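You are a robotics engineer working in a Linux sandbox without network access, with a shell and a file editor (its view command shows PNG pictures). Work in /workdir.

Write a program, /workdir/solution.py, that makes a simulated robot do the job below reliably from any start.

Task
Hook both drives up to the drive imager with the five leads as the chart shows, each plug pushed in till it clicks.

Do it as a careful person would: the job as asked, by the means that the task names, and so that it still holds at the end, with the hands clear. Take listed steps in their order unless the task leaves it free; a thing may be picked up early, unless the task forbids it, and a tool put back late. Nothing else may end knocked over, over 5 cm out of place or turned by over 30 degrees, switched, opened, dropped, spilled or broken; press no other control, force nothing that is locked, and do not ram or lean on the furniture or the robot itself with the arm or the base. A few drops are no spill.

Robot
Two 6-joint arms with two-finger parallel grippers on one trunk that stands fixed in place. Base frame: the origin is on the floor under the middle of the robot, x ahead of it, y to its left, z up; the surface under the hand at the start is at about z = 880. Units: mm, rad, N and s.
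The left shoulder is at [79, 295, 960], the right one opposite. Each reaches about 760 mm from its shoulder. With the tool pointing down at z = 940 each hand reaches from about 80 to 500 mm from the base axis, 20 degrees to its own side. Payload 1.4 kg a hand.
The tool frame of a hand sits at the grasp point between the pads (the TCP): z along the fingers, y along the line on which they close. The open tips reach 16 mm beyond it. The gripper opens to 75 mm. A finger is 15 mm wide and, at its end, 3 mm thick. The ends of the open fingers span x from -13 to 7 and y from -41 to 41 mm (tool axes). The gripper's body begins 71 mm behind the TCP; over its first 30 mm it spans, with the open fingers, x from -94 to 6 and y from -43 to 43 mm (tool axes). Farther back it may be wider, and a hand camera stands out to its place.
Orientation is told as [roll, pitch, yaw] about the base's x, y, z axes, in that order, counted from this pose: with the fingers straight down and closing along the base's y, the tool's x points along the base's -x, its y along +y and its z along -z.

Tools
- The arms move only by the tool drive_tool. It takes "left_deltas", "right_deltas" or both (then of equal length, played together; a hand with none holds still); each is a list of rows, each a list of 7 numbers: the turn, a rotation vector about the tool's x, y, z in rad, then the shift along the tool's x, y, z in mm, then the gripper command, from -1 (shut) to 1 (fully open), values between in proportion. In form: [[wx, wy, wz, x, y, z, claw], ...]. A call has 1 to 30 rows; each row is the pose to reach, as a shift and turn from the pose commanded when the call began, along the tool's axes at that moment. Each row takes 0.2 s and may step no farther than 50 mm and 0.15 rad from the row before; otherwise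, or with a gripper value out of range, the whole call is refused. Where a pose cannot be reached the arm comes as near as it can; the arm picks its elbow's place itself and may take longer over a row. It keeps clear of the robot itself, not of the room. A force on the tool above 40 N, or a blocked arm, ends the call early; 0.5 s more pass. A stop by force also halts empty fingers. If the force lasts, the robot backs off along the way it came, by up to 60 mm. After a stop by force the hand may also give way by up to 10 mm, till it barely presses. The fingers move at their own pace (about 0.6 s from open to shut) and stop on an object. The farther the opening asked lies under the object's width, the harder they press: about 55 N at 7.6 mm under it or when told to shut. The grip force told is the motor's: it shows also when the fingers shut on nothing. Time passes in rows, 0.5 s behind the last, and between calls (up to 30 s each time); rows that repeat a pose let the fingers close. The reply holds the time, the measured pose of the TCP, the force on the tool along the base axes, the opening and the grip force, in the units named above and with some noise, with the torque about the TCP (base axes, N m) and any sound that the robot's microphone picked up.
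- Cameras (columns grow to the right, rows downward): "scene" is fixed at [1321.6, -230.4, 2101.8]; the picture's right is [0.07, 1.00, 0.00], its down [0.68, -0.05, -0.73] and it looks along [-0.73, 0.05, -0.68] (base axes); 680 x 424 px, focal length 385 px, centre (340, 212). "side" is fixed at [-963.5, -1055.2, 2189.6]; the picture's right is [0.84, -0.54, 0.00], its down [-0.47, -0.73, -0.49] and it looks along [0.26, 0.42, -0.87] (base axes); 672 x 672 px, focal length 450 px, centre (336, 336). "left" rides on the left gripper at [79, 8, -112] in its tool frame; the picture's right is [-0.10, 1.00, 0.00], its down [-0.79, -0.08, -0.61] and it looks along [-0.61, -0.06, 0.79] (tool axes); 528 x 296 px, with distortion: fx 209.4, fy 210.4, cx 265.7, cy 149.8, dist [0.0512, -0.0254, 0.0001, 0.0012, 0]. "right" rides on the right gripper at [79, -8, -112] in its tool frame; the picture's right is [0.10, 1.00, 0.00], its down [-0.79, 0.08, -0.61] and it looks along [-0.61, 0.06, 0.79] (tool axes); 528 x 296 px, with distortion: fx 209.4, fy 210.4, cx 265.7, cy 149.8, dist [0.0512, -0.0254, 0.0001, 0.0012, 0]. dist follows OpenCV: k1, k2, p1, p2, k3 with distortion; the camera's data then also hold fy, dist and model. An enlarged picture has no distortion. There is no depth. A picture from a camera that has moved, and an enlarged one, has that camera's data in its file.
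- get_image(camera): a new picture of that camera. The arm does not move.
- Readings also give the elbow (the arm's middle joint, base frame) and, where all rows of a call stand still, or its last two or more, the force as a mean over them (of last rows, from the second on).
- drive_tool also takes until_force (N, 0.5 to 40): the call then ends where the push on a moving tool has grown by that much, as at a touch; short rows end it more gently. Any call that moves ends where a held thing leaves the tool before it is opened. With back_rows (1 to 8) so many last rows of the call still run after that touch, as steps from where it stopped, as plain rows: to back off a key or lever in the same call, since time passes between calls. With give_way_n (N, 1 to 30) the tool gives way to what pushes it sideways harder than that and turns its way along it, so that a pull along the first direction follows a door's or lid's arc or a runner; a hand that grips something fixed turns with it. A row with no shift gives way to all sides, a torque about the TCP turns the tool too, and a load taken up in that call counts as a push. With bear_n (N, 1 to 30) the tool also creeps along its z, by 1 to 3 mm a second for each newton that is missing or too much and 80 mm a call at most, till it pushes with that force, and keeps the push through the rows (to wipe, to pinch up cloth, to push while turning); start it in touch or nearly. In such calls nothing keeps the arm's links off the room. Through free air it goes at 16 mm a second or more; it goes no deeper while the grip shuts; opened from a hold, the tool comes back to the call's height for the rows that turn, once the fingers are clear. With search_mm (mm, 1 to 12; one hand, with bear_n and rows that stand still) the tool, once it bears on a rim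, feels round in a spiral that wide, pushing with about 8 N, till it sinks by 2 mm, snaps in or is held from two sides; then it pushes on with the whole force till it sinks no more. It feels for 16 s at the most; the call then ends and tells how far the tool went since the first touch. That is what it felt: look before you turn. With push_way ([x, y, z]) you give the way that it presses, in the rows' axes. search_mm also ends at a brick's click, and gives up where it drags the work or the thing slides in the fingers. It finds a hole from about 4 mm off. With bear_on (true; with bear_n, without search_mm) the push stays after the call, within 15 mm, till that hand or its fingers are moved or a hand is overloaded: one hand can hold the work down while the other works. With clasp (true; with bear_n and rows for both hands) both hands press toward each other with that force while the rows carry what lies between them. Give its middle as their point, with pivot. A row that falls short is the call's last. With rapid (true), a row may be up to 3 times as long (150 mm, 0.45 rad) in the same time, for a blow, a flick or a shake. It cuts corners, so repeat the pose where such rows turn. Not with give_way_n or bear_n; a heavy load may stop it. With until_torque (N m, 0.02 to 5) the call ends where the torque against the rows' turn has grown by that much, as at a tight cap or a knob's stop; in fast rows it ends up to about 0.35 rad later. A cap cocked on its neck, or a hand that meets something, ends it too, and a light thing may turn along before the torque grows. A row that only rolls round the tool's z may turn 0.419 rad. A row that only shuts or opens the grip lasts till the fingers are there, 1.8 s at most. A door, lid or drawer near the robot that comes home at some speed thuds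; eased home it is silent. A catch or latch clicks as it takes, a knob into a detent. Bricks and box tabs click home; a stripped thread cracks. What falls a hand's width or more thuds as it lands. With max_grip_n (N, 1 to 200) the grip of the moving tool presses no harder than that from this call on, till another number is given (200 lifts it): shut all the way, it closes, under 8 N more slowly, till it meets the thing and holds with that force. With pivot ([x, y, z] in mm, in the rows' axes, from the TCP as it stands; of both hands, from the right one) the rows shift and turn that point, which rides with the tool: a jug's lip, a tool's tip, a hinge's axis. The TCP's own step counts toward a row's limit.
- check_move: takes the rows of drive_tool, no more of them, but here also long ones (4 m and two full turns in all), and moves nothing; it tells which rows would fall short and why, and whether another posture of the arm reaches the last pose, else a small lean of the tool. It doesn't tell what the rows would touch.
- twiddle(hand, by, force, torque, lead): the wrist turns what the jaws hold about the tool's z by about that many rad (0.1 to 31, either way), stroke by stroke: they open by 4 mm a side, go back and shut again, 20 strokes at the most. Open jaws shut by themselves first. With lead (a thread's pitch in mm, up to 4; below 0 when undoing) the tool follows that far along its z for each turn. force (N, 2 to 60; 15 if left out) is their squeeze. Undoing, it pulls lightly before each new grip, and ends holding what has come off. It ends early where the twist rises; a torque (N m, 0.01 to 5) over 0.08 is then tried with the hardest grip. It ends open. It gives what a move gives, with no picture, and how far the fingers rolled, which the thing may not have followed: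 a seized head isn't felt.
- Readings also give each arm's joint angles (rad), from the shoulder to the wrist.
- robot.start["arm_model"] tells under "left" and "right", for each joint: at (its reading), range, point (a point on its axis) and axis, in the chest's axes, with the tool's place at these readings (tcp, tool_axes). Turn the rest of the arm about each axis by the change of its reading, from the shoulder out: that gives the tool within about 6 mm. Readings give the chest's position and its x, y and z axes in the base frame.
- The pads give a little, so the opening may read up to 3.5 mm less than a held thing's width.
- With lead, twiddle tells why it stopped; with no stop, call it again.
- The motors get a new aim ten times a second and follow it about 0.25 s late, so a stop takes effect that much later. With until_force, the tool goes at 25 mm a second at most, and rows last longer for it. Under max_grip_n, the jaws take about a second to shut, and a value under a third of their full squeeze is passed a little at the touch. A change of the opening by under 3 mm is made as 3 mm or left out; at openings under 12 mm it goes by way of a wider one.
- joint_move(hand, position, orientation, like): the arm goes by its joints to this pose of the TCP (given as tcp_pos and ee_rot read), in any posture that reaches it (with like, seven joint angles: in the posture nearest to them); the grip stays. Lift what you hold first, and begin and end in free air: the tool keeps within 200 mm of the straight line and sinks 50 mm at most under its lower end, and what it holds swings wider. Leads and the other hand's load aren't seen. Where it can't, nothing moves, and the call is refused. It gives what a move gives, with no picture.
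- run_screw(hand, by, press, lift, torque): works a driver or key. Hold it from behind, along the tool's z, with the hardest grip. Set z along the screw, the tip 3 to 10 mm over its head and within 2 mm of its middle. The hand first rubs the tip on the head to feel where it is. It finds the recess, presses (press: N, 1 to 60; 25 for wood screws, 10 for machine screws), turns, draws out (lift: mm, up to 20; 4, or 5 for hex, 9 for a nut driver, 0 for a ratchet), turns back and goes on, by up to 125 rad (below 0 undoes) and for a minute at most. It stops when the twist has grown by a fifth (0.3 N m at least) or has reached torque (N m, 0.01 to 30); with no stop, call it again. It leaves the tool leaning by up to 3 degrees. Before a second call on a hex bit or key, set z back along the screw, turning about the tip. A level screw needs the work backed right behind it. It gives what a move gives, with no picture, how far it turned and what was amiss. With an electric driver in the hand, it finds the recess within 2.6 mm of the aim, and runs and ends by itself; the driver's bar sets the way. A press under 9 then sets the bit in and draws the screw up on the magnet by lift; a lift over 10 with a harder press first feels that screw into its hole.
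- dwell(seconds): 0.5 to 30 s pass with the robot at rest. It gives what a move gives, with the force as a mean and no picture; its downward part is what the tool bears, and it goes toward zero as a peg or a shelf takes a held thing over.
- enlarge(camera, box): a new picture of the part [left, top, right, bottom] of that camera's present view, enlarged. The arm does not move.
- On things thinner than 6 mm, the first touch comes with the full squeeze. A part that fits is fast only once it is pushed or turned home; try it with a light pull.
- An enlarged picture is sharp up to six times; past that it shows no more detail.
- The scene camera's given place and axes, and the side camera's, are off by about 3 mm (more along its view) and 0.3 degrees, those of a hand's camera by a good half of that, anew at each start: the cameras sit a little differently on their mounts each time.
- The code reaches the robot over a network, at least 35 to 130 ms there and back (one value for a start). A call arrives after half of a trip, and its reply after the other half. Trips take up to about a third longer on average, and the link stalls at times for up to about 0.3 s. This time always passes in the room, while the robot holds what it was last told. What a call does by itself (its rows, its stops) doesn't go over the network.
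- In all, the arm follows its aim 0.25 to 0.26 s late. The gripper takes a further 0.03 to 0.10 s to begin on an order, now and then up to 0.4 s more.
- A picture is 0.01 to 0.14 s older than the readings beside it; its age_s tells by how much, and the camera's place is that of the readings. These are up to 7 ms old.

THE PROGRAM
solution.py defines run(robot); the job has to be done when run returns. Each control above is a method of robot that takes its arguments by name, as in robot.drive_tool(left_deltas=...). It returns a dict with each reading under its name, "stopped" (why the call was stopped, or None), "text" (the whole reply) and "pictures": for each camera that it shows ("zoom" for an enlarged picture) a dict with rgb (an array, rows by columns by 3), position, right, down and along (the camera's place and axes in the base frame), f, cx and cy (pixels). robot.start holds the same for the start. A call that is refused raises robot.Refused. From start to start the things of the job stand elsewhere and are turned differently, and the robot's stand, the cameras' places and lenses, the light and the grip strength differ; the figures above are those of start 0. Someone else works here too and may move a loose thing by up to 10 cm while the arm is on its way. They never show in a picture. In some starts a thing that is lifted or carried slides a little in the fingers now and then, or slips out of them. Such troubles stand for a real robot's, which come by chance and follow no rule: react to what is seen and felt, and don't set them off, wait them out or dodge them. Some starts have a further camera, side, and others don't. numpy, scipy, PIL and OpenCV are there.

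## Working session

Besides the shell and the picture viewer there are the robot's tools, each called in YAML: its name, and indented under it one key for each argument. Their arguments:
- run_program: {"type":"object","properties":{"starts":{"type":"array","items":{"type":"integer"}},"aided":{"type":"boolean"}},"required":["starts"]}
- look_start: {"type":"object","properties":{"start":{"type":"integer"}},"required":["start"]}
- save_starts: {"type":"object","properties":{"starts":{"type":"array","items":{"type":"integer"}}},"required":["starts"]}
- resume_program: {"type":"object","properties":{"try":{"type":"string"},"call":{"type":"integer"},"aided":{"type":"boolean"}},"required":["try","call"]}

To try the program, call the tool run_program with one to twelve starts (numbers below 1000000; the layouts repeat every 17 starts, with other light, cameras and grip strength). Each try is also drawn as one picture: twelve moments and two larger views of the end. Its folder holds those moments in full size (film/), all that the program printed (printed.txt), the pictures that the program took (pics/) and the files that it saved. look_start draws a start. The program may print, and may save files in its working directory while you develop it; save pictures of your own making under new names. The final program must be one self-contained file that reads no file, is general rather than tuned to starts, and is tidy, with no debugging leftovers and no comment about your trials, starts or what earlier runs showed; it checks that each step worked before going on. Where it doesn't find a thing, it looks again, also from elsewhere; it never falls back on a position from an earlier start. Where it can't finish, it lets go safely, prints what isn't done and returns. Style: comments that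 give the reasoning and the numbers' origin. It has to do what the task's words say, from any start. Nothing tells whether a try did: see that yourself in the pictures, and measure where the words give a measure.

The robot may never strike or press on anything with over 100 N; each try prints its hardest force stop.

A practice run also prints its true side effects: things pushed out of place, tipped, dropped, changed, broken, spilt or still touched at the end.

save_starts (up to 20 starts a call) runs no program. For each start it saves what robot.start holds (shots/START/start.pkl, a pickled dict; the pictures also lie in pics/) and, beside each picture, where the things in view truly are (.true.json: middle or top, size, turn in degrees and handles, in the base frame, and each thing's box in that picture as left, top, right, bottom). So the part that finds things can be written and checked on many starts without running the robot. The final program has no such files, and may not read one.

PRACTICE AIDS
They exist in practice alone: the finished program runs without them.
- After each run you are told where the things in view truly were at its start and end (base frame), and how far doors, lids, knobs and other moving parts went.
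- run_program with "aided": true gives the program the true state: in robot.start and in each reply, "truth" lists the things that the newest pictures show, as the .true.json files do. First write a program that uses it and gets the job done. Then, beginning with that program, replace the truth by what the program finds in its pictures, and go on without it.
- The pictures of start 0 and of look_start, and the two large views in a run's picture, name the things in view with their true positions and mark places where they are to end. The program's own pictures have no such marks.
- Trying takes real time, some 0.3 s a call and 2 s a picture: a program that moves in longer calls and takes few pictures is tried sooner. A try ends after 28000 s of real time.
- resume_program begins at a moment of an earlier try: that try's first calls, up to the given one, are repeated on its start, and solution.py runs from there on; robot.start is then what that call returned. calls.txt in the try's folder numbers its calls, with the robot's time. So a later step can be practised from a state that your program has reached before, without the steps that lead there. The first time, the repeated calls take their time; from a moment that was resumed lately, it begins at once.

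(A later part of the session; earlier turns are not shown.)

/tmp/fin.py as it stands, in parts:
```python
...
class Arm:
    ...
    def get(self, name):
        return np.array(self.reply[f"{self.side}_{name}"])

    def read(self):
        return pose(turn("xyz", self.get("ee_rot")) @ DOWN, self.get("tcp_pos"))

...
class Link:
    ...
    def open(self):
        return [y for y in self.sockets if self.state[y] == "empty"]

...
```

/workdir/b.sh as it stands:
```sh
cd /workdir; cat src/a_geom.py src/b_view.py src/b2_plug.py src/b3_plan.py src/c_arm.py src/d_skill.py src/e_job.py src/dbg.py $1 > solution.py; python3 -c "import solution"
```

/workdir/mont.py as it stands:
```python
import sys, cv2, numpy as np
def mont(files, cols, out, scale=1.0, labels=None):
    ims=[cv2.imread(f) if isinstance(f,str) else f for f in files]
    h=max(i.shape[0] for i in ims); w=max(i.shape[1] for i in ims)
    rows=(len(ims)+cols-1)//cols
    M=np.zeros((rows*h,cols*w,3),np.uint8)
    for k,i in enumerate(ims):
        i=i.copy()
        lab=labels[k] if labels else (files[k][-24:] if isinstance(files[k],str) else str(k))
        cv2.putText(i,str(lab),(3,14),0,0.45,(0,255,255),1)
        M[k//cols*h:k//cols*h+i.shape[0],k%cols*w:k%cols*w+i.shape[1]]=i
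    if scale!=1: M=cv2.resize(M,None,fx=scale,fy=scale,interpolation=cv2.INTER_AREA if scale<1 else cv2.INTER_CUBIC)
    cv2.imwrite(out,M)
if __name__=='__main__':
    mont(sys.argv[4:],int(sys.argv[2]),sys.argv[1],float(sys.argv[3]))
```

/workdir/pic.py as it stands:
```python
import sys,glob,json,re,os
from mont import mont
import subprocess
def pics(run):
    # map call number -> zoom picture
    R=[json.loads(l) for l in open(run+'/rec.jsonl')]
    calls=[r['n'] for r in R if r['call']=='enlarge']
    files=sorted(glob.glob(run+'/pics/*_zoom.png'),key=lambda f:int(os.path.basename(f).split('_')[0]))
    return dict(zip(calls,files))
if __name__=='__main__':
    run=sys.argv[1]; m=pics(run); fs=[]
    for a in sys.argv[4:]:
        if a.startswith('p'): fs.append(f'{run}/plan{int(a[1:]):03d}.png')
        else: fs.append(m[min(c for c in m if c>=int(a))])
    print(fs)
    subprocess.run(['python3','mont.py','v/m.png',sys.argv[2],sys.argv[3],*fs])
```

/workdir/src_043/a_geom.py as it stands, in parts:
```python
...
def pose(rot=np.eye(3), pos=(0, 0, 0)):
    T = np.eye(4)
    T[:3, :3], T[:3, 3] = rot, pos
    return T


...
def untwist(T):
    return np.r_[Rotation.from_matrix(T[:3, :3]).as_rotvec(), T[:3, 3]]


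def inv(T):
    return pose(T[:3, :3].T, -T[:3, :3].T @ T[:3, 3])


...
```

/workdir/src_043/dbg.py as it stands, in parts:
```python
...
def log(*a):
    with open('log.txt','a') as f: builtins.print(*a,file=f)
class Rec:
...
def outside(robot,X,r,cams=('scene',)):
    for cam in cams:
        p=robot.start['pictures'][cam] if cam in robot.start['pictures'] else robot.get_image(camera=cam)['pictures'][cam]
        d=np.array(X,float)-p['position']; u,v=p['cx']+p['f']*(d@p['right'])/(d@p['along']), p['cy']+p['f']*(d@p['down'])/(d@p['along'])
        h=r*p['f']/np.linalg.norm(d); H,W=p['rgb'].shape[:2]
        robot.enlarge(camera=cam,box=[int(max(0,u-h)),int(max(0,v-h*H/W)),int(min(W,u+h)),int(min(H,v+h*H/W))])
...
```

View /workdir/v/m.png

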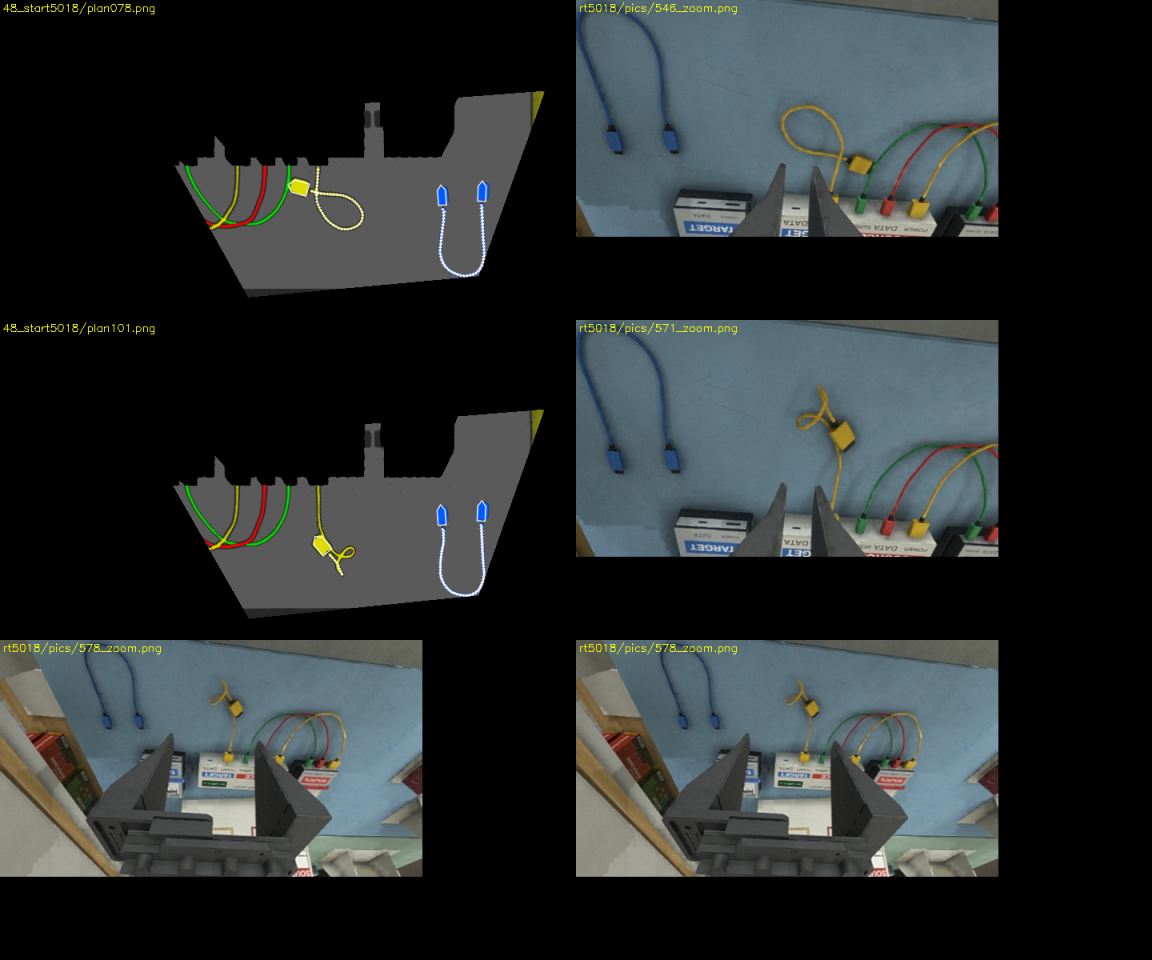

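```bash
cd /workdir && python3 pic.py runs/052_start205 3 0.75 36 p49 49 423 446 p517 p673 673 767 p988 988 994 >/dev/null; sed -n '/^438 seen/,/^463 seen/p' runs/052_start205/log.txt | cut -c1-180; sed -n '/^988 seen/,/^1030 seen/p' runs/052_start205/log.txt | grep -v "cal fit" | cut -c1-180 | head -30
```

```text
438 seen blue (-226,-335,-144) (-78,-232,3 SIDE) [120, 186]
CARRY blue [-152.81 -284.16] by right at [-195.33 -274.68] longer 150.0 lean 0.0 to -276.0 cost 0 26
  cal fit None None
  cal fit None None
calibrate failed
   cord offset [7. 8.] 0.7
    short 2.4 [-1.83 -0.85] F [ 0.2 -0.8 -0.1]
    short 0.6 [-1.43 -0.65] F [-0.3  0.4  0.8]
    short -1.1 [-1.32 -0.35] F [-0.2 -0.6  2.7]
    short -1.2 [-1.22 -0.45] F [-0.5 -1.   6.4]
448    down right [-190.3 -266.5   14.8] [140.8   0.1  -0.2] cmd-read [-1.6 -0.5 -3.8] dq [  1  14   6 -17  -1  -1] F [-0.5 -1.   6.4] M [0.02 0.1  0.  ] w 21.8 0.0  
449    shut right [-190.6 -267.3   14.8] [140.7   0.3  -0.2] cmd-read [-1.3  0.3 -3.8] dq [  0  16   3 -14  -5  -2] F [-1.8  0.2  7.1] M [ 0.08  0.09 -0.01] w 0.0 55.7  
449    laid right [-190.6 -267.3   14.8] [140.7   0.3  -0.2] cmd-read [-1.3  0.3 -3.8] dq [  0  16   3 -14  -5  -2] F [-1.8  0.2  7.1] M [ 0.08  0.09 -0.01] w 0.0 55.7  
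  CARRY FAILED
  cal fit 0.88 [-0.01  0.06 -0.06  0.52 -0.26 -0.43]
  cal fit 0.94 [-0.23 -0.18  0.13 -0.09  0.22  0.92]
463 seen blue (-229,-338,-142) (-80,-233,6) [120, 198]
988 seen blue (-165,-76,32) [24]
PLUG blue [-165.3  -76.5    5.3] ypr [32.8  1.1 -3.6] to -92 right tilt 0.5
   hover [-169.7  -75.4   10.5] ypr [37.2 21.5  3.1] 0.5569620253164557
    short 0.4 [-0.86 -0.69] F [-0.7  0.3  0.3]
    short -3.8 [-0.65 -0.37] F [-0.1 -0.2  0.4]
994    down right [-172.   -77.1   20.5] [37.2 -7.3 -0.1] cmd-read [-0.2 -0.9 -1.4] dq [-2  2  3 -4 -2 -2] F [-0.1 -0.2  0.4] M [ 0.02  0.   -0.01] w 24.5 0.0  
995    shut right [-171.8  -76.9   19.9] [37.2 -7.5  0. ] cmd-read [-0.4 -1.1 -0.9] dq [-2  3 -2  4 -1 -2] F [-0.5  0.8 -0.5] M [ 0.02 -0.02 -0.03] w 10.1 60.1  
1002 seen blue (-166,-78,40) [24]
NO DRAW 0
PLUG blue [-166.4  -78.9   10.1] ypr [40.2 15.1  1.5] to -92 right tilt 0.5
   hover [-168.3  -78.7   11.1] ypr [41.2 18.9 -2.6] 0.5252525252525253
1012 seen blue (-166,-79,41) [24]
PLUG blue [-166.2  -79.5   10.2] ypr [41.2 14.7  0.6] to -92 right tilt 0.5
   hover [-167.9  -78.9   10.8] ypr [41.3 19.9 -2.3] 0.5568181818181818
    short 1.8 [-0.02 -0.27] F [0.7 0.6 1.3]
    short -1.1 [0.29 0.04] F [0.2 0.8 0.3]
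1018    down right [-169.4  -80.5   23.3] [41.2 -9.2  0. ] cmd-read [-0.8 -1.8 -2.3] dq [-1  5  2  0 -1 -2] F [0.2 0.8 0.3] M [-0.01 -0.02  0.01] w 25.0 0.1  
1019    shut right [-169.8  -80.6   23.1] [41.1 -9.1  0.2] cmd-read [-0.5 -1.7 -2.1] dq [ 0  5  1  1  2 -3] F [0.  0.2 0.9] M [-0.02 -0.01 -0.02] w 10.1 60.2  
1026 seen blue (-164,-80,40) [30]
NO DRAW 0
PLUG blue [-164.8  -80.2    5.1] ypr [40.5  0.9  0.5] to -92 right tilt 0.5
   hover [-168.1  -80.2   10.5] ypr [43.4 22.2  1.2] 0.525
1036 seen blue (-164,-79,41) [24]
PLUG blue [-164.2  -79.8    5.2] ypr [41.8  1.5 -3.2] to -92 right tilt 0.5
   hover [-168.4  -80.4   11.4] ypr [42.7 21.6 -1.9] 0.4875
1046 seen blue (-164,-80,41) [24]
NO DRAW 0
PLUG blue [-164.6  -80.5    5.4] ypr [41.5  1.2  2. ] to -92 right tilt 0.5
   hover [-168.1  -80.4   10.9] ypr [43.7 20.9  2.2] 0.55
1056 seen blue (-164,-80,41) [24]
```

View /workdir/v/m.png

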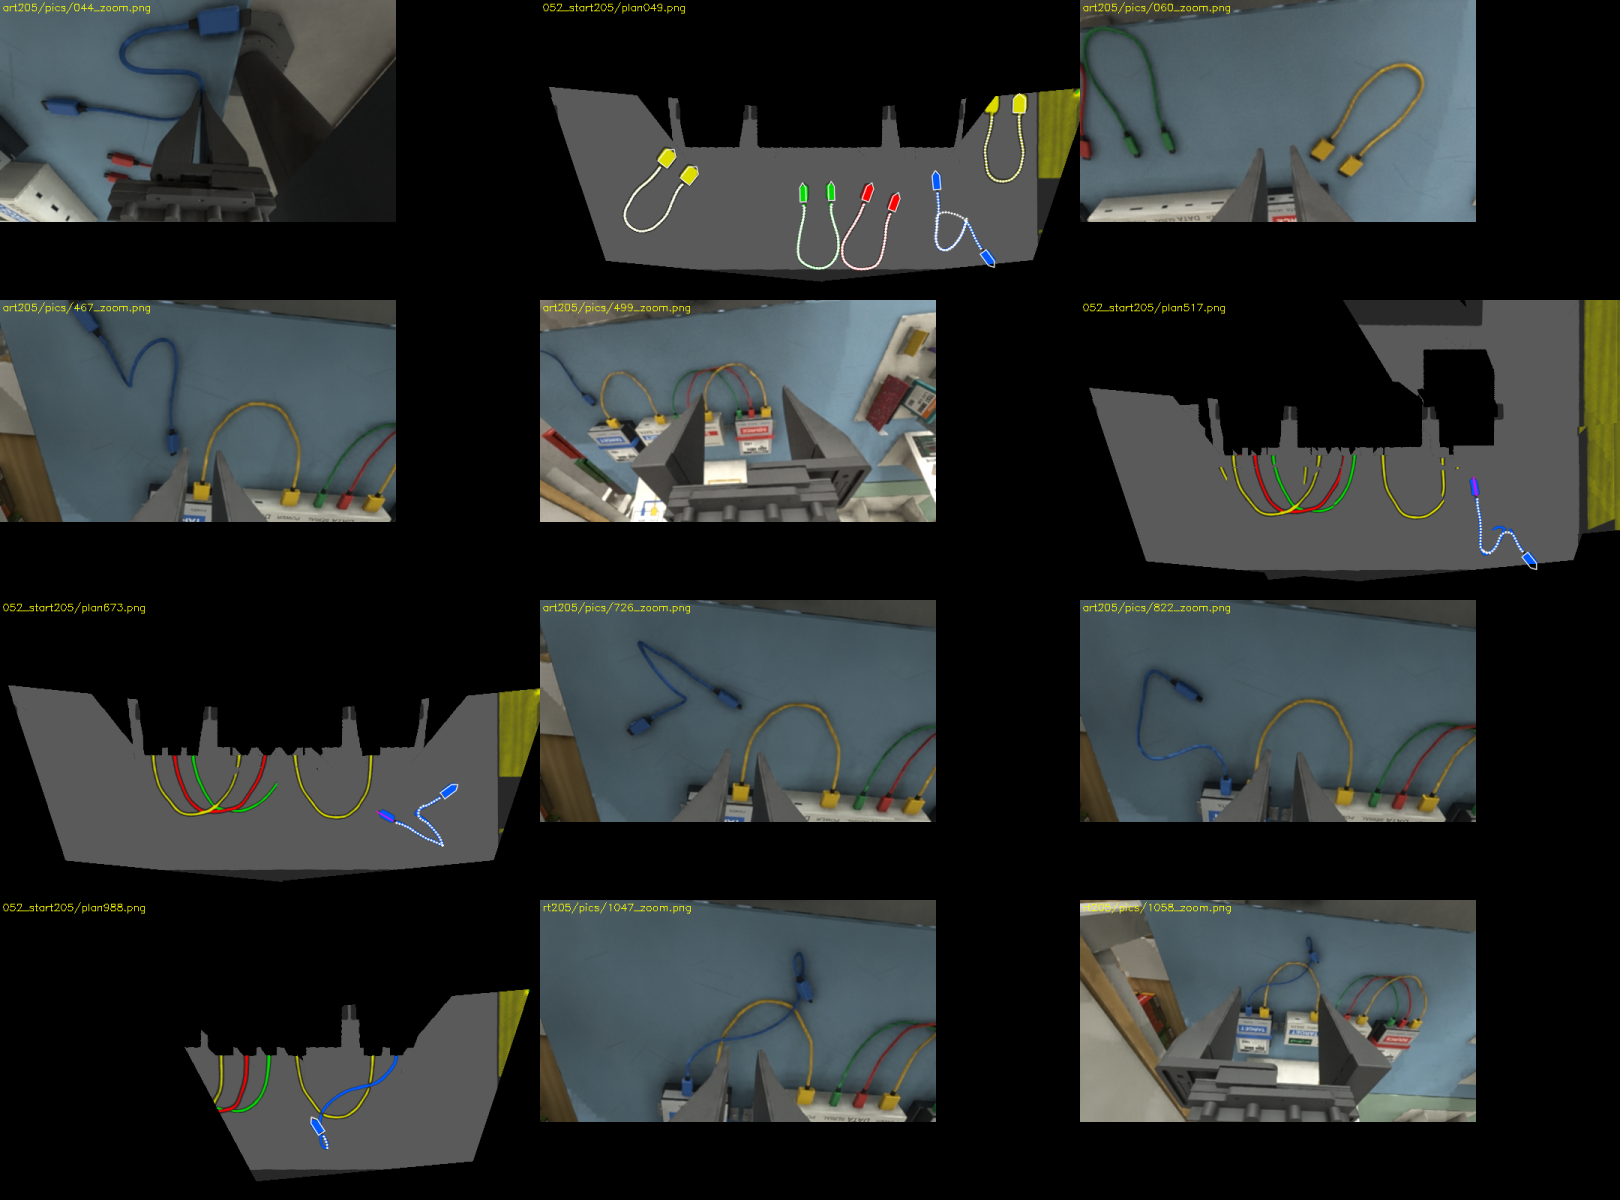

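```bash
cd /workdir && cat > lst.py <<'E'
import glob,re,sys,numpy as np
def leads(l,col):
    out=[]
    for part in l.split('seen',1)[1].split('|'):
        if part.split() and part.split()[0]==col:
            out.append([(int(a),int(b),int(c),bool(d)) for a,b,c,d in re.findall(r'\((-?\d+),(-?\d+),(-?\d+)( SIDE)?\)',part)])
    return out
tot={};
for run in sorted(sum((glob.glob(f'runs/{p}_start*') for p in sys.argv[1:]),[])):
    try: L=open(run+'/log.txt').read().split('\n')
    except: continue
    for i,l in enumerate(L):
        m=re.match(r'CARRY (\w+) \[\s*(\S+)\s+(\S+)\s*\] by (\w+) at \[\s*(\S+)\s+(\S+)\s*\] longer (\S+) lean (\S+) to (\S+) cost (\d+)',l)
        if not m: continue
        j=i+1; failed=False; lays=0; w=None; yaw=None
        while j<len(L) and ' seen ' not in L[j]:
            failed|='CARRY FAILED' in L[j]; lays+=' laid ' in L[j]
            if ' shut ' in L[j]: w=re.search(r' w (\S+)',L[j])[1]; yaw=re.findall(r'\[([^\]]*)\]',L[j])[1]
            j+=1
        if failed or j>=len(L): continue
        k=i
        while ' seen ' not in L[k]: k-=1
        y=float(m[9]); mid=np.array([float(m[2]),float(m[3])])
        pre=min(leads(L[k],m[1]),key=lambda ps:np.linalg.norm(np.mean([p[:2] for p in ps],0)-mid))
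        post=min(leads(L[j],m[1]),key=lambda ps:abs(np.mean([p[1] for p in ps])-y),default=[])
        good=len(post)==2 and all(abs(p[2])<52 and not p[3] for p in post)
        pregood=len(pre)==2 and not any(p[3] for p in pre) and abs(pre[0][2]-pre[1][2])<40
        key=(float(m[7])>165, pregood); t=tot.setdefault(key,[0,0]); t[0]+=1; t[1]+=not good
        if not good: print(run[5:],m[1],m[4][0],'L',m[7][:3],'lean',m[8],'c',m[10],'w',w,'y',int(y),'lays',lays,'|',pre,'->',post)
print('(offcentre, pre good): n, bad',tot)
E
python3 lst.py 028 030 039 040 042 047 052 | sed 's/, False//g; s/, True/ S/g; s/, /,/g' | cut -c1-190; grep -n "JOINT_LOW\s*=\|JOINT_HIGH\s*=\|JOINT_LOW, " -A2 src/a_geom.py
```

```text
028_start19 red l L 162 lean 0.1 c 55 w 2.2 y 426 lays 1 | [(-32,-134,-25),(-57,-185,-25)] -> [(-55,407,3)]
028_start19 red l L 150 lean 0.0 c 0 w 1.9 y 264 lays 1 | [(-84,485,12),(-55,407,3)] -> [(-64,318,6),(-149,128,-69)]
028_start26 blue r L 186 lean 0.0 c 104 w 2.2 y -270 lays 1 | [(-60,124,-14),(-73,69,-16)] -> [(-37,-289,-18),(-169,-382,-69)]
028_start27 yellow r L 186 lean 0.27 c 187 w 2.2 y -114 lays 1 | [(194,-309,-27),(220,-259,-28)] -> [(-192,-11,153),(-158,-19,92)]
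028_start27 yellow r L 162 lean 0.0 c 22 w 2.2 y -126 lays 1 | [(-192,-11,153),(-158,-19,92)] -> [(-115,-39,64),(-61,-168,31)]
028_start30 blue r L 186 lean 0.0 c 104 w 1.6 y -264 lays 1 | [(-48,39,0),(-47,95,0)] -> [(-158,-184,50),(-100,-193,66)]
028_start33 blue r L 210 lean 0.0 c 288 w 1.8 y -258 lays 1 | [(-149,1,0),(-151,57,0)] -> [(-98,-190,71),(-166,-177,65)]
028_start33 red l L 198 lean 0.0 c 184 w 2.2 y 264 lays 1 | [(-132,-60,-3),(-134,-115,-3)] -> [(-147,175,-56),(-46,232,-33)]
030_start43 red l L 150 lean 0.0 c 0 w 1.9 y 252 lays 1 | [(-108,185,-24),(-53,280,-7)] -> [(-208,216,-12)]
030_start44 yellow r L 150 lean 0.0 c 70 w 2.3 y -114 lays 1 | [(193,-309,-27),(219,-259,-27)] -> [(-89,-152,3),(-75,-116,59)]
030_start49 red l L 210 lean 0.0 c 288 w 1.8 y 294 lays 1 | [(-145,0,-2),(-149,-56,-1)] -> [(-43,248,-43),(-147,208,-56)]
030_start50 blue r L 210 lean 0.0 c 288 w 2.2 y -258 lays 1 | [(-150,1,-1),(-152,57,0)] -> [(-35,-210,32),(-147,-154,53)]
042_start101 blue r L 210 lean 0.0 c 288 w 2.6 y -258 lays 1 | [(-149,1,0),(-152,56,0)] -> [(-152,-174,62),(-122,-167,85)]
042_start128 blue r L 150 lean 0.13 c 9 w 2.8 y -270 lays 3 | [(-74,70,-14),(-61,125,-14)] -> []
042_start66 red l L 210 lean 0.0 c 348 w 1.6 y 294 lays 1 | [(-144,0,-2),(-150,-56,-1)] -> [(-153,209,-60),(-75,227,-60)]
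042_start67 blue r L 210 lean 0.0 c 348 w 2.4 y -258 lays 1 | [(-150,1,0),(-152,56,0)] -> [(-150,-177,57),(-23,-253,21)]
042_start67 red l L 198 lean 0.0 c 184 w 2.0 y 264 lays 1 | [(-132,-60,-3),(-135,-115,-3)] -> [(-158,163,-63),(-26,271,-14)]
042_start70 red l L 162 lean 0.1 c 56 w 2.2 y 264 lays 1 | [(-32,-134,-25),(-57,-185,-25)] -> [(-80,318,11),(-114,339,58)]
042_start77 yellow l L 150 lean 0.0 c 0 w 1.8 y 396 lays 1 | [(-7,407,11),(4,353,16)] -> [(-131,417,-1 S)]
042_start77 yellow l L 246 lean 0.0 c 747 w 1.6 y 294 lays 1 | [(-132,417,0 S)] -> [(-160,364,72),(-215,343,164)]
042_start84 blue r L 210 lean 0.0 c 288 w 2.2 y -258 lays 1 | [(-149,1,-1),(-151,57,0)] -> [(-151,-176,61),(-25,-248,28)]
042_start84 red l L 198 lean 0.0 c 184 w 1.8 y 264 lays 1 | [(-132,-60,-3),(-135,-114,-3)] -> [(-128,191,-42)]
042_start88 blue r L 150 lean 0.0 c 0 w 2.2 y -270 lays 1 | [(-81,113,30),(-46,66,28)] -> [(-154,-353,-79),(-74,-302,-5)]
047_start5018 yellow r L 198 lean 0.38 c 397 w 2.1 y -168 lays 1 | [(208,-348,35),(240,-394,35)] -> [(-146,-244,-94),(-167,-74,66 S)]
047_start5018 yellow r L 150 lean 0.0 c 0 w 3.4 y -114 lays 1 | [(-147,-243,-94),(-164,-74,66 S)] -> [(-103,-119,-3),(-204,-34,76 S)]
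047_start5018 yellow l L 186 lean 0.0 c 104 w 2.2 y -126 lays 1 | [(-105,-127,-6),(-203,-34,74 S)] -> [(-96,-170,-12),(-205,-65,78 S)]
047_start5018 yellow r L 150 lean 0.0 c 90 w 1.8 y -156 lays 1 | [(-94,-169,-12),(-221,-64,90 S)] -> [(-66,-26,22),(-202,-167,-110 S)]
047_start5018 yellow l L 150 lean 0.0 c 0 w 2.1 y -102 lays 1 | [(-66,-26,22),(-202,-167,-110 S)] -> [(-206,-124,-67)]
047_start5018 yellow r L 162 lean 0.0 c 92 w 2.2 y -318 lays 1 | [(-206,-124,-67)] -> []
047_start5065 blue r L 210 lean 0.0 c 288 w 2.5 y -258 lays 1 | [(-150,1,0),(-152,56,0)] -> [(-27,-239,31),(-150,-179,57)]
047_start5065 red l L 198 lean 0.0 c 184 w 1.9 y 264 lays 1 | [(-131,-60,-3),(-135,-115,-3)] -> [(-37,250,-27),(-160,163,-65)]
047_start5065 yellow r L 198 lean 0.0 c 194 w 1.9 y -84 lays 1 | [(-20,-332,30),(8,-380,30)] -> [(-124,-7,35),(-77,-5,56)]
052_start205 blue r L 150 lean 0.16 c 13 w 2.2 y -264 lays 1 | [(-101,76,-1),(-99,132,-2)] -> [(-226,-335,-144),(-75,-233,5)]
052_start205 blue r L 210 lean 0.0 c 458 w 2.4 y -276 lays 3 | [(-230,-338,-135),(-90,-253,1 S)] -> [(-154,-367,-38 S)]
052_start205 blue r L 222 lean 0.0 c 415 w 1.8 y -288 lays 1 | [(-156,-366,-37 S)] -> [(-94,-337,-53),(-145,-214,60 S)]
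052_start224 yellow r L 174 lean 0.0 c 46 w 2.0 y -114 lays 1 | [(-227,-280,-64),(-208,-237,-29 S)] -> [(-48,-154,2),(-140,-47,78 S)]
(offcentre,pre good): n,bad {(False S): [282,9],(False): [24,5],(True S): [59,17],(True): [7,5]}
77:JOINT_LOW = np.array([-1.3, -1.48, 0.1, -1.48, 0.1, -2.0])
78:JOINT_HIGH = np.array([1.45, 2.0, 2.99, 1.48, 3.04, 2.0])
79-MOST_STRETCH = 505.0
80-
```

```bash
cd /workdir && python3 - <<'E'
import json
for l in open('/workdir/runs/052_start205/rec.jsonl'):
    r=json.loads(l)
    if 28<=r['n']<=38 or 439<=r['n']<=450: print(r['n'],r['call'],r['r'].get('right_tcp_pos'),r['r'].get('right_width'), len(r['kw'].get('right_deltas',[])))
E
sed -n '/^438 seen/,/^627 seen/p' runs/052_start205/log.txt | grep "CARRY\|offset\|shut\|down" | cut -c1-75,150-200
```

```text
28 drive_tool [219.4, 182.5, 763.3] 21.8 9
29 drive_tool [220.1, 182.3, 762.8] 21.8 4
30 drive_tool [219.3, 182.5, 762.6] 21.8 4
31 drive_tool [223.0, 182.1, 763.0] 2.2 4
32 drive_tool [223.0, 180.0, 770.8] 2.2 2
33 drive_tool [436.3, -204.8, 974.2] 2.2 30
34 drive_tool [435.2, -205.2, 941.0] 2.2 4
35 drive_tool [254.5, -202.3, 764.5] 2.2 15
36 enlarge None None 0
37 drive_tool [253.3, -203.4, 763.8] 30.2 2
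38 drive_tool [253.4, -203.7, 871.1] 30.2 4
439 check_move None None 2
440 check_move None None 6
441 drive_tool [278.8, -208.4, 886.9] 21.8 20
442 enlarge None None 0
443 drive_tool [281.8, -208.9, 787.4] 21.8 4
444 enlarge None None 0
445 drive_tool [284.1, -202.7, 759.7] 21.8 9
446 drive_tool [284.5, -202.5, 757.9] 21.8 2
447 drive_tool [284.6, -202.2, 756.2] 21.8 2
448 drive_tool [284.7, -202.3, 756.1] 21.8 2
449 drive_tool [284.4, -203.1, 756.1] 0.0 4
450 drive_tool [279.3, -208.6, 756.6] 29.8 2
CARRY blue [-152.81 -284.16] by right at [-195.33 -274.68] longer 150.0 lea
   cord offset [7. 8.] 0.7
448    down right [-190.3 -266.5   14.8] [140.8   0.1  -0.2] cmd-read [-1.6.  ] w 21.8 0.0  
449    shut right [-190.6 -267.3   14.8] [140.7   0.3  -0.2] cmd-read [-1.3 -0.01] w 0.0 55.7  
  CARRY FAILED
CARRY blue [-156.35 -284.9 ] by right at [-196.04 -275.96] longer 150.0 lea
   cord offset [3. 8.] 0.69
487    down right [-194.6 -267.5   14.2] [144.4   0.   -0.2] cmd-read [-1. .01] w 21.7 0.1  
488    shut right [-194.7 -268.2   14.4] [144.4   0.1  -0.1] cmd-read [-0.9] w 0.0 56.1  
  CARRY FAILED
CARRY blue [-159.36 -285.28] by right at [-210.33 -244.71] longer 198.0 lea
   cord offset [0. 1.] 0.29
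  CARRY FAILED
CARRY blue [-159.36 -285.7 ] by right at [-194.06 -278.88] longer 150.0 lea
   cord offset [-12.  30.] 0.6
560    down right [-205.3 -249.9   17.1] [129.7  -0.2  -0.1] cmd-read [-0.6 -0.01] w 22.3 0.1  
561    shut right [-198.6 -245.2   17.4] [130.    0.3  -1.6] cmd-read [-7.3 0.2 59.4  
  CARRY FAILED
CARRY blue [-160.74 -296.1 ] by right at [-201.89 -246.31] longer 210.0 lea
   cord offset [-1.  3.] 0.93
602    down right [-202.5 -241.5   13. ] [144.    0.1  -0.2] cmd-read [-0.9.01] w 21.7 0.1  
603    shut right [-202.3 -241.9   13. ] [143.8   0.4  -0.3] cmd-read [-1.1 -0.02] w 2.4 59.9  
```

```bash
cd /workdir && python3 pic.py runs/052_start205 2 1.0 442 444 p438 482 >/dev/null; python3 - <<'E'
import json,numpy as np
for l in open('/workdir/runs/052_start205/rec.jsonl'):
    r=json.loads(l)
    if r['n'] in (33,34,35): print(r['n'], np.round(np.array(r['kw']['right_deltas']),2)[:, :6].tolist()[-16:])
E
```

```text
33 [[0.18, -0.25, -0.18, -8.32, -139.56, -231.68], [0.19, -0.21, -0.18, 12.96, -151.49, -235.46], [0.19, -0.17, -0.18, 34.19, -163.44, -239.28], [0.19, -0.14, -0.18, 55.41, -175.4, -243.11], [0.18, -0.1, -0.18, 76.63, -187.38, -246.97], [0.17, -0.07, -0.18, 97.84, -199.37, -250.85], [0.16, -0.03, -0.18, 119.05, -211.36, -254.75], [0.15, -0.0, -0.18, 140.27, -223.36, -258.67], [0.14, 0.03, -0.18, 161.49, -235.37, -262.61], [0.12, 0.05, -0.18, 182.71, -247.37, -266.57], [0.1, 0.08, -0.18, 203.94, -259.38, -270.55], [0.08, 0.1, -0.18, 225.18, -271.39, -274.56], [0.06, 0.12, -0.17, 246.41, -283.41, -278.59], [0.03, 0.14, -0.17, 263.5, -292.02, -276.32], [0.01, 0.15, -0.17, 276.18, -297.85, -267.72], [-0.0, 0.16, -0.17, 284.49, -300.87, -252.75]]
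34 [[-0.01, 0.0, 0.0, 0.71, 0.99, 16.28], [-0.02, 0.01, 0.0, 1.22, 1.72, 27.11], [-0.02, 0.01, 0.0, 1.45, 2.03, 32.52], [-0.02, 0.01, 0.0, 1.45, 2.03, 32.52]]
35 [[-0.0, -0.0, 0.0, 0.7, 11.08, 5.86], [-0.0, -0.0, 0.0, 1.4, 22.16, 11.71], [-0.0, -0.0, 0.0, 2.4, 36.65, 23.2], [-0.0, -0.0, 0.0, 3.4, 51.14, 34.68], [-0.0, -0.0, 0.0, 4.39, 65.64, 46.16], [-0.0, -0.0, 0.0, 5.38, 79.33, 59.33], [-0.0, -0.0, 0.0, 6.36, 93.03, 72.49], [-0.0, -0.0, 0.0, 7.34, 106.74, 85.65], [-0.0, -0.0, 0.0, 8.31, 120.45, 98.82], [-0.0, -0.0, 0.0, 9.27, 134.18, 111.99], [-0.0, -0.0, 0.0, 10.23, 147.92, 125.16], [-0.0, -0.0, 0.0, 11.21, 160.87, 141.34], [-0.0, -0.0, 0.0, 12.19, 173.83, 157.53], [-0.01, -0.0, 0.0, 13.16, 186.81, 173.72], [-0.01, -0.0, 0.0, 13.16, 186.81, 173.72]]
```

View /workdir/v/m.png

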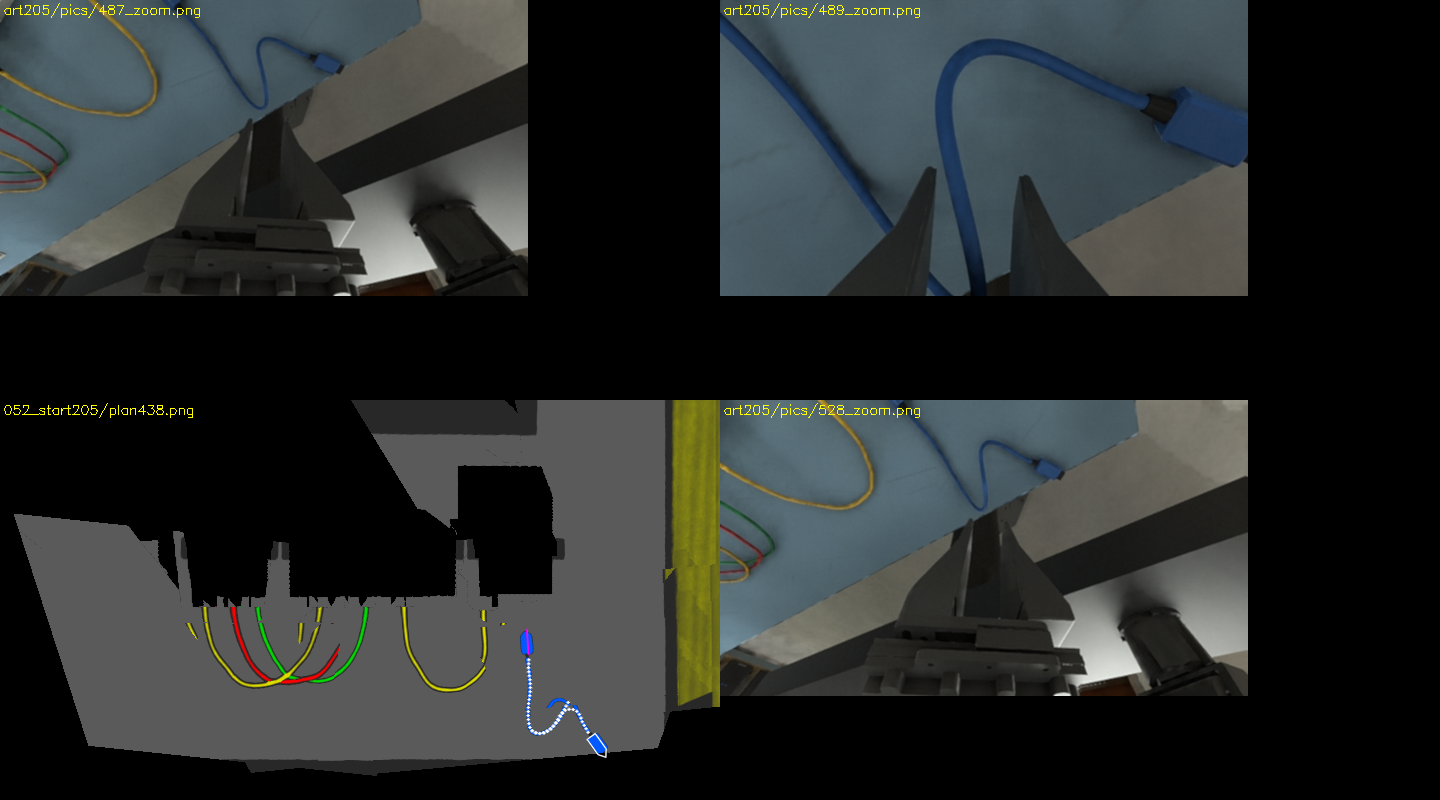

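```bash
cd /workdir && grep -n "^def twist\|^def untwist" -A6 src/a_geom.py; python3 - <<'E'
import json
R={json.loads(l)['n']:json.loads(l) for l in open('/workdir/runs/052_start205/rec.jsonl')}
open('/workdir/xa.py','w').write('''
ROWS=%r
def run(robot):
    robot=Rec(robot); print(list(robot.start["pictures"]))
    def pics():
        outside(robot,(380,-220,840),190,("scene",)); robot.enlarge(camera="right",box=[0,0,528,296])
    pics(); done=np.eye(4)
    for a,b in ((0,2),(2,5),(5,9),(9,15)):
        Ts=[pose(Rotation.from_rotvec(r[:3]).as_matrix(),r[3:6]) for r in ROWS[a:b]]
        robot.drive_tool(right_deltas=[[*map(float,untwist(inv(done)@T)),-1.0] for T in Ts]); done=Ts[-1]
        pics()
''' % R[35]['kw']['right_deltas'])
open('/workdir/xb.py','w').write('''
def run(robot):
    robot=Rec(robot)
    def go(z,c):
        r=robot.drive_tool(right_deltas=[[0,0,0,0,0,-z,c]]*4); print(z,c,r["right_tcp_pos"],r["right_width"],r["right_finger_force"])
        robot.enlarge(camera="right",box=[130,80,400,232])
    o=22/37.5-1
    go(0,o); go(0,-1); go(0,o); go(15,o); go(0,-1); go(0,o); go(12,o); go(0,-1); go(0,o); go(12,o); go(0,-1)
''')
E
sh b.sh xa.py
```

```text
36:def twist(v):
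37-    """The pose that a rotation vector and a shift (6 numbers) stand for."""
38-    return pose(Rotation.from_rotvec(v[:3]).as_matrix(), v[3:])
39-
40-
41:def untwist(T):
42-    return np.r_[Rotation.from_matrix(T[:3, :3]).as_rotvec(), T[:3, 3]]
43-
44-
45-def inv(T):
46-    return pose(T[:3, :3].T, -T[:3, :3].T @ T[:3, 3])
47-
```

resume_program:
  try: "052_start205"
  call: 34

```text
start 205: the program ran to its end; ended at 72 s after 19 calls; force stops 0; side effects: wrig blue data line is still touched; picture: runs/053_start205/film.png
truly, at the start (base frame, mm): red data lead middle [283.0, -25.0, 743.0]; red data plug middle [379.0, -31.0, 745.0], turned -110.0 degrees; red data plug middle [359.0, -84.0, 745.0], turned -110.0 degrees; yellow power lead middle [358.0, 404.0, 743.0]; yellow power plug middle [449.0, 370.0, 745.0], turned -127.0 degrees; yellow power plug middle [415.0, 325.0, 745.0], turned -127.0 degrees; green serial lead middle [287.0, 68.0, 743.0]; green serial plug middle [379.0, 98.0, 745.0], turned -88.0 degrees; green serial plug middle [380.0, 42.0, 745.0], turned -88.0 degrees; yellow power lead middle [463.0, -304.0, 743.0]; yellow power plug middle [556.0, -278.0, 745.0], turned -91.0 degrees; yellow power plug middle [555.0, -334.0, 745.0], turned -91.0 degrees; blue data lead middle [286.0, 173.0, 743.0]; blue data plug middle [379.0, 197.0, 745.0], turned -92.0 degrees; blue data plug middle [377.0, 141.0, 745.0], turned -92.0 degrees
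truly, at the end (base frame, mm): red data lead middle [283.0, -25.0, 743.0]; red data plug middle [379.0, -31.0, 745.0], turned -110.0 degrees; red data plug middle [359.0, -84.0, 745.0], turned -110.0 degrees; yellow power lead middle [358.0, 404.0, 743.0]; yellow power plug middle [449.0, 370.0, 745.0], turned -127.0 degrees; yellow power plug middle [415.0, 325.0, 745.0], turned -127.0 degrees; green serial lead middle [287.0, 68.0, 743.0]; green serial plug middle [379.0, 98.0, 745.0], turned -88.0 degrees; green serial plug middle [380.0, 42.0, 745.0], turned -88.0 degrees; yellow power lead middle [463.0, -304.0, 743.0]; yellow power plug middle [556.0, -278.0, 745.0], turned -91.0 degrees; yellow power plug middle [555.0, -334.0, 745.0], turned -91.0 degrees; blue data lead middle [313.0, -204.0, 746.0]; blue data plug middle [399.0, -172.0, 745.0], turned -90.0 degrees; blue data plug middle [412.0, -233.0, 745.0], turned -92.0 degrees
[]
```

```bash
cd /workdir && sh b.sh xb.py; ls runs/053*/pics | tr '\n' ' '
```

```text
044_scene.json 044_scene.png 045_zoom.json 045_zoom.png 046_zoom.json 046_zoom.png 048_scene.json 048_scene.png 049_zoom.json 049_zoom.png 050_zoom.json 050_zoom.png 052_scene.json 052_scene.png 053_zoom.json 053_zoom.png 054_zoom.json 054_zoom.png 056_scene.json 056_scene.png 057_zoom.json 057_zoom.png 058_zoom.json 058_zoom.png 060_scene.json 060_scene.png 061_zoom.json 061_zoom.png 062_zoom.json 062_zoom.png 
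```

resume_program:
  try: "052_start205"
  call: 448

```text
start 205: the program ran to its end; ended at 662 s after 22 calls; force stops 1, the hardest at 40 N; side effects: wrig blue data line is still touched; picture: runs/054_start205/film.png
truly, at the start (base frame, mm): red data lead middle [283.0, -25.0, 743.0]; red data plug middle [379.0, -31.0, 745.0], turned -110.0 degrees; red data plug middle [359.0, -84.0, 745.0], turned -110.0 degrees; yellow power lead middle [358.0, 404.0, 743.0]; yellow power plug middle [449.0, 370.0, 745.0], turned -127.0 degrees; yellow power plug middle [415.0, 325.0, 745.0], turned -127.0 degrees; green serial lead middle [287.0, 68.0, 743.0]; green serial plug middle [379.0, 98.0, 745.0], turned -88.0 degrees; green serial plug middle [380.0, 42.0, 745.0], turned -88.0 degrees; yellow power lead middle [463.0, -304.0, 743.0]; yellow power plug middle [556.0, -278.0, 745.0], turned -91.0 degrees; yellow power plug middle [555.0, -334.0, 745.0], turned -91.0 degrees; blue data lead middle [286.0, 173.0, 743.0]; blue data plug middle [379.0, 197.0, 745.0], turned -92.0 degrees; blue data plug middle [377.0, 141.0, 745.0], turned -92.0 degrees
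truly, at the end (base frame, mm): red data lead middle [383.0, 192.0, 758.0]; red data plug middle [466.0, 275.0, 776.0], turned -89.0 degrees; red data plug middle [466.0, 108.0, 776.0], turned -91.0 degrees; yellow power lead middle [380.0, 234.0, 758.0]; yellow power plug middle [463.0, 314.0, 775.0], turned -90.0 degrees; yellow power plug middle [466.0, 155.0, 776.0], turned -90.0 degrees; green serial lead middle [384.0, 154.0, 758.0]; green serial plug middle [466.0, 242.0, 776.0], turned -90.0 degrees; green serial plug middle [466.0, 68.0, 776.0], turned -90.0 degrees; yellow power lead middle [357.0, -9.0, 754.0]; yellow power plug middle [466.0, 20.0, 776.0], turned -90.0 degrees; yellow power plug middle [417.0, -93.0, 748.0], turned -119.0 degrees; blue data lead middle [296.0, -200.0, 762.0]; blue data plug middle [393.0, -167.0, 749.0], turned -81.0 degrees; blue data plug middle [244.0, -276.0, 745.0], turned -54.0 degrees
0 -0.41333333333333333 [283.8, -202.6, 756.1] 21.6 0.0
0 -1 [284.0, -202.7, 756.2] 0.0 56.1
0 -0.41333333333333333 [288.3, -198.6, 756.6] 22.0 0.1
15 -0.41333333333333333 [280.7, -203.9, 766.0] 22.0 0.1
0 -1 [283.2, -202.2, 767.5] 0.0 56.5
0 -0.41333333333333333 [283.5, -202.7, 767.5] 22.0 0.0
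12 -0.41333333333333333 [281.2, -203.9, 778.1] 22.0 0.1
0 -1 [282.2, -203.8, 778.1] 0.2 59.9
0 -0.41333333333333333 [282.1, -204.0, 778.3] 22.2 0.1
12 -0.41333333333333333 [281.4, -203.5, 790.9] 22.2 0.0
0 -1 [281.9, -203.7, 791.4] 1.3 59.8
```

```bash
cd /workdir && python3 mont.py v/m.png 4 0.7 runs/053_start205/pics/0{45,49,53,57,46,50,54,62}_zoom.png $(ls runs/054_start205/pics/*_zoom.png | sort -V | tail -n 11 | sed -n '1p;2p;4p;5p;7p;8p;10p;11p')
```

```text
(no output)
```

View /workdir/v/m.png

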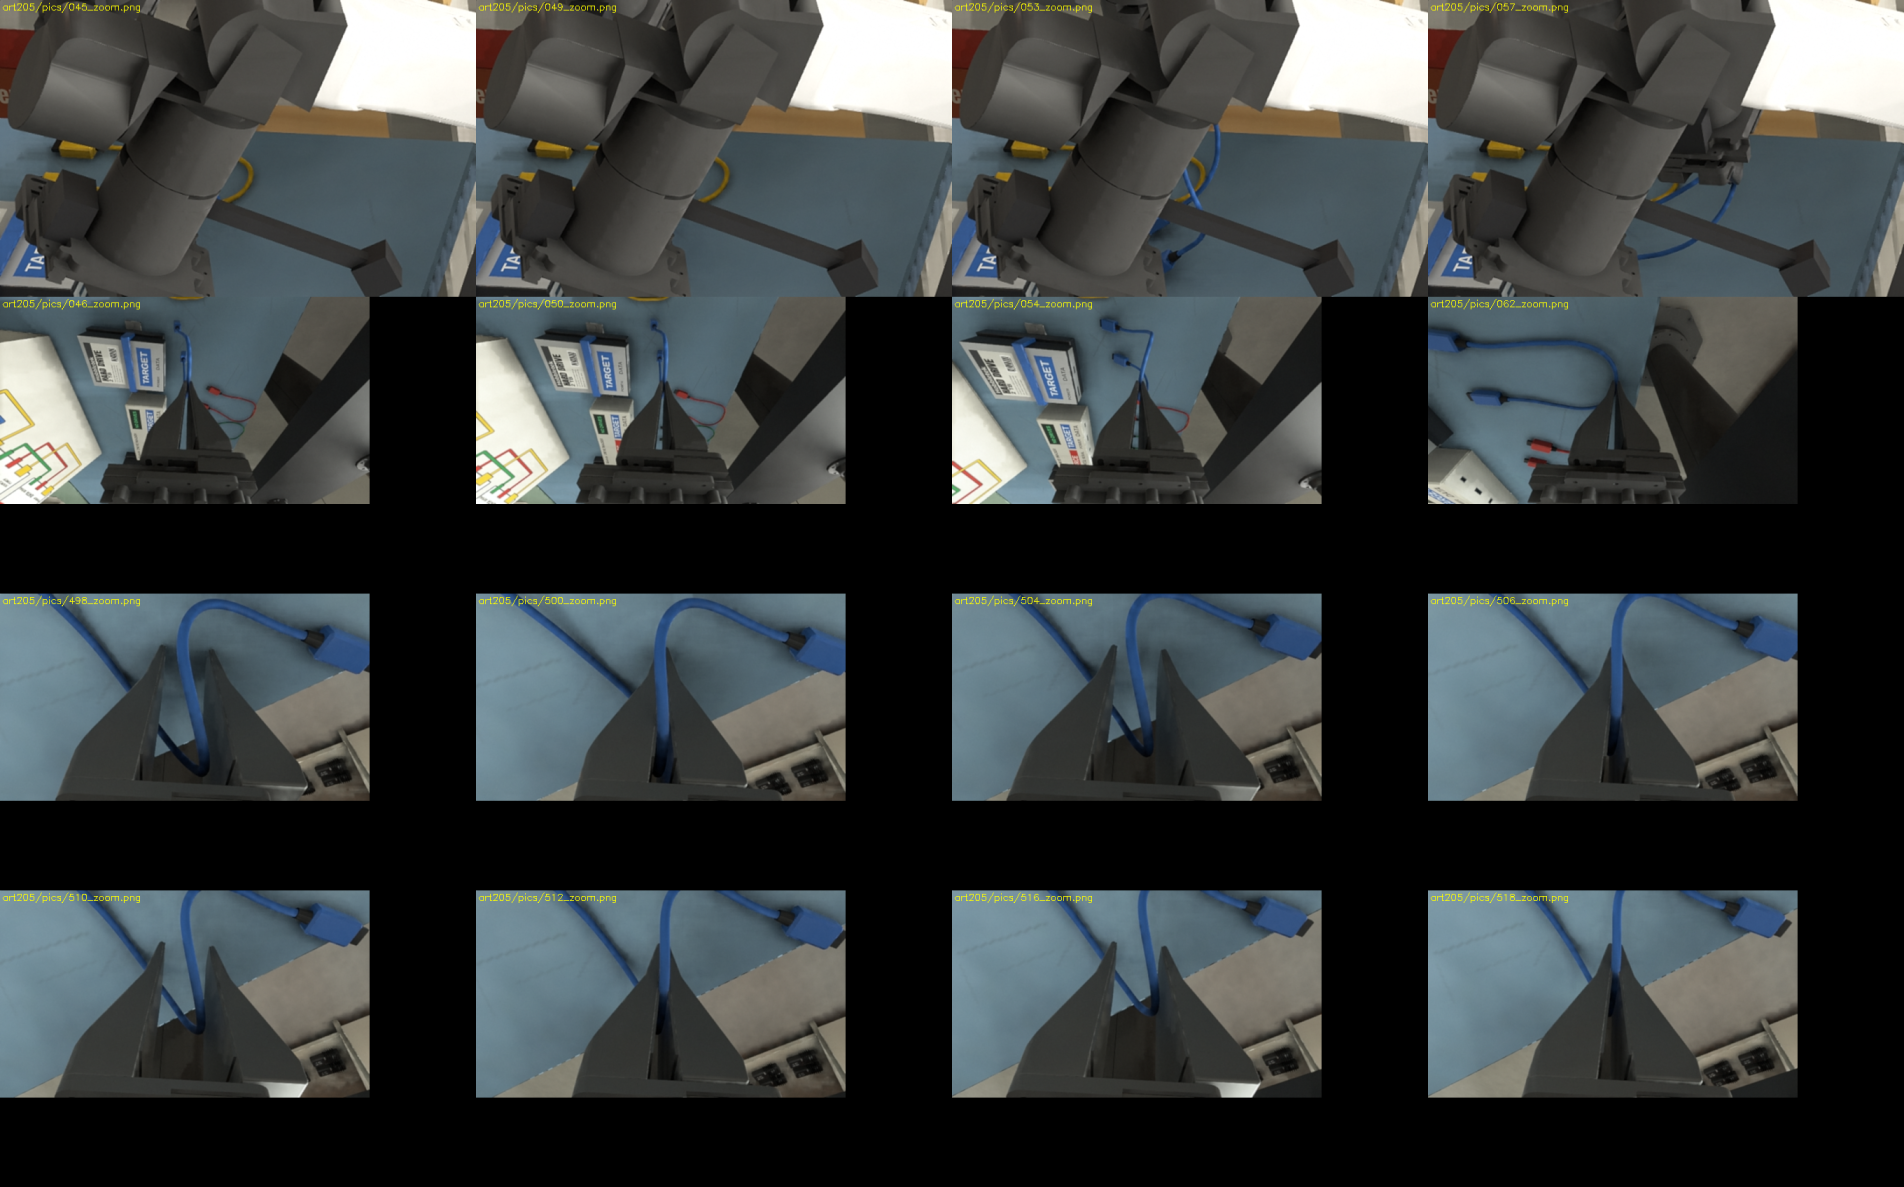

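```bash
cd /workdir && cat gv.py; sed -n '/^class View/,/^def /p' src/b_view.py | head -90
```

```text
import json,numpy as np,cv2
from pic import pics
from rp import loadpic
import solution as S
_c={}
def getview(run,n):
    if run not in _c: _c[run]=(pics(run),{(d:=json.loads(l))['n']:d for l in open(run+'/views.jsonl')})
    P,V=_c[run]; n=min(k for k in V if k>=n)
    return S.View(loadpic(P[n]),np.array(V[n]['camera']),np.array(V[n]['mat'],np.float32))
class View:
    """An enlarged (hence undistorted) picture and the pose of its camera."""

    def __init__(self, picture, camera, mat=None):
        self.rgb = picture["rgb"].astype(np.float32)
        self.f, self.centre = picture["f"], np.array([picture["cx"], picture["cy"]])
        self.size = np.array(self.rgb.shape[1::-1])
        self.camera = camera
        self.soft = cv2.GaussianBlur(self.rgb, (0, 0), 0.7)
        # Until the mat's hue is known, it is taken from the upper third, which the fingers leave free.
        self.mat = commonest_hue(self.soft[:self.size[1] // 3]) if mat is None else mat
        self.maps = colour_maps(self.soft, self.mat)

    def pixels(self, in_camera):
        return self.centre + self.f * in_camera[..., :2] / np.maximum(in_camera[..., 2:], 1.0)

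    def project(self, points):
        return self.pixels(apply(inv(self.camera), points))

    def on_level(self, uv, z):
        """Where these pixels' rays meet the level z; nowhere (nan) if they don't."""
        rays = np.append((uv - self.centre) / self.f, np.ones(uv.shape[:-1] + (1,)), axis=-1)
        rays = rays @ self.camera[:3, :3].T
        depth = (z - self.camera[2, 3]) / np.where(rays[..., 2:] < -0.05, rays[..., 2:], np.nan)
        return self.camera[:3, 3] + rays * depth

    def covered_by(self, solids):
        """A mask of the pixels that these convex solids (their corners) fill."""
        mask = np.zeros(self.size[::-1], np.uint8)
        for corners in solids:
            points = apply(inv(self.camera), corners)
            if points[:, 2].max() > 1:
                uv = np.clip(self.pixels(points), -9999, 9999).astype(np.int32)
                cv2.fillConvexPoly(mask, cv2.convexHull(uv), 1)
        return mask.astype(np.float32)

    def inside(self, uv, margin=3):
        return np.all((uv > margin) & (uv < self.size - margin), axis=-1)


def camera_pose(picture):
```

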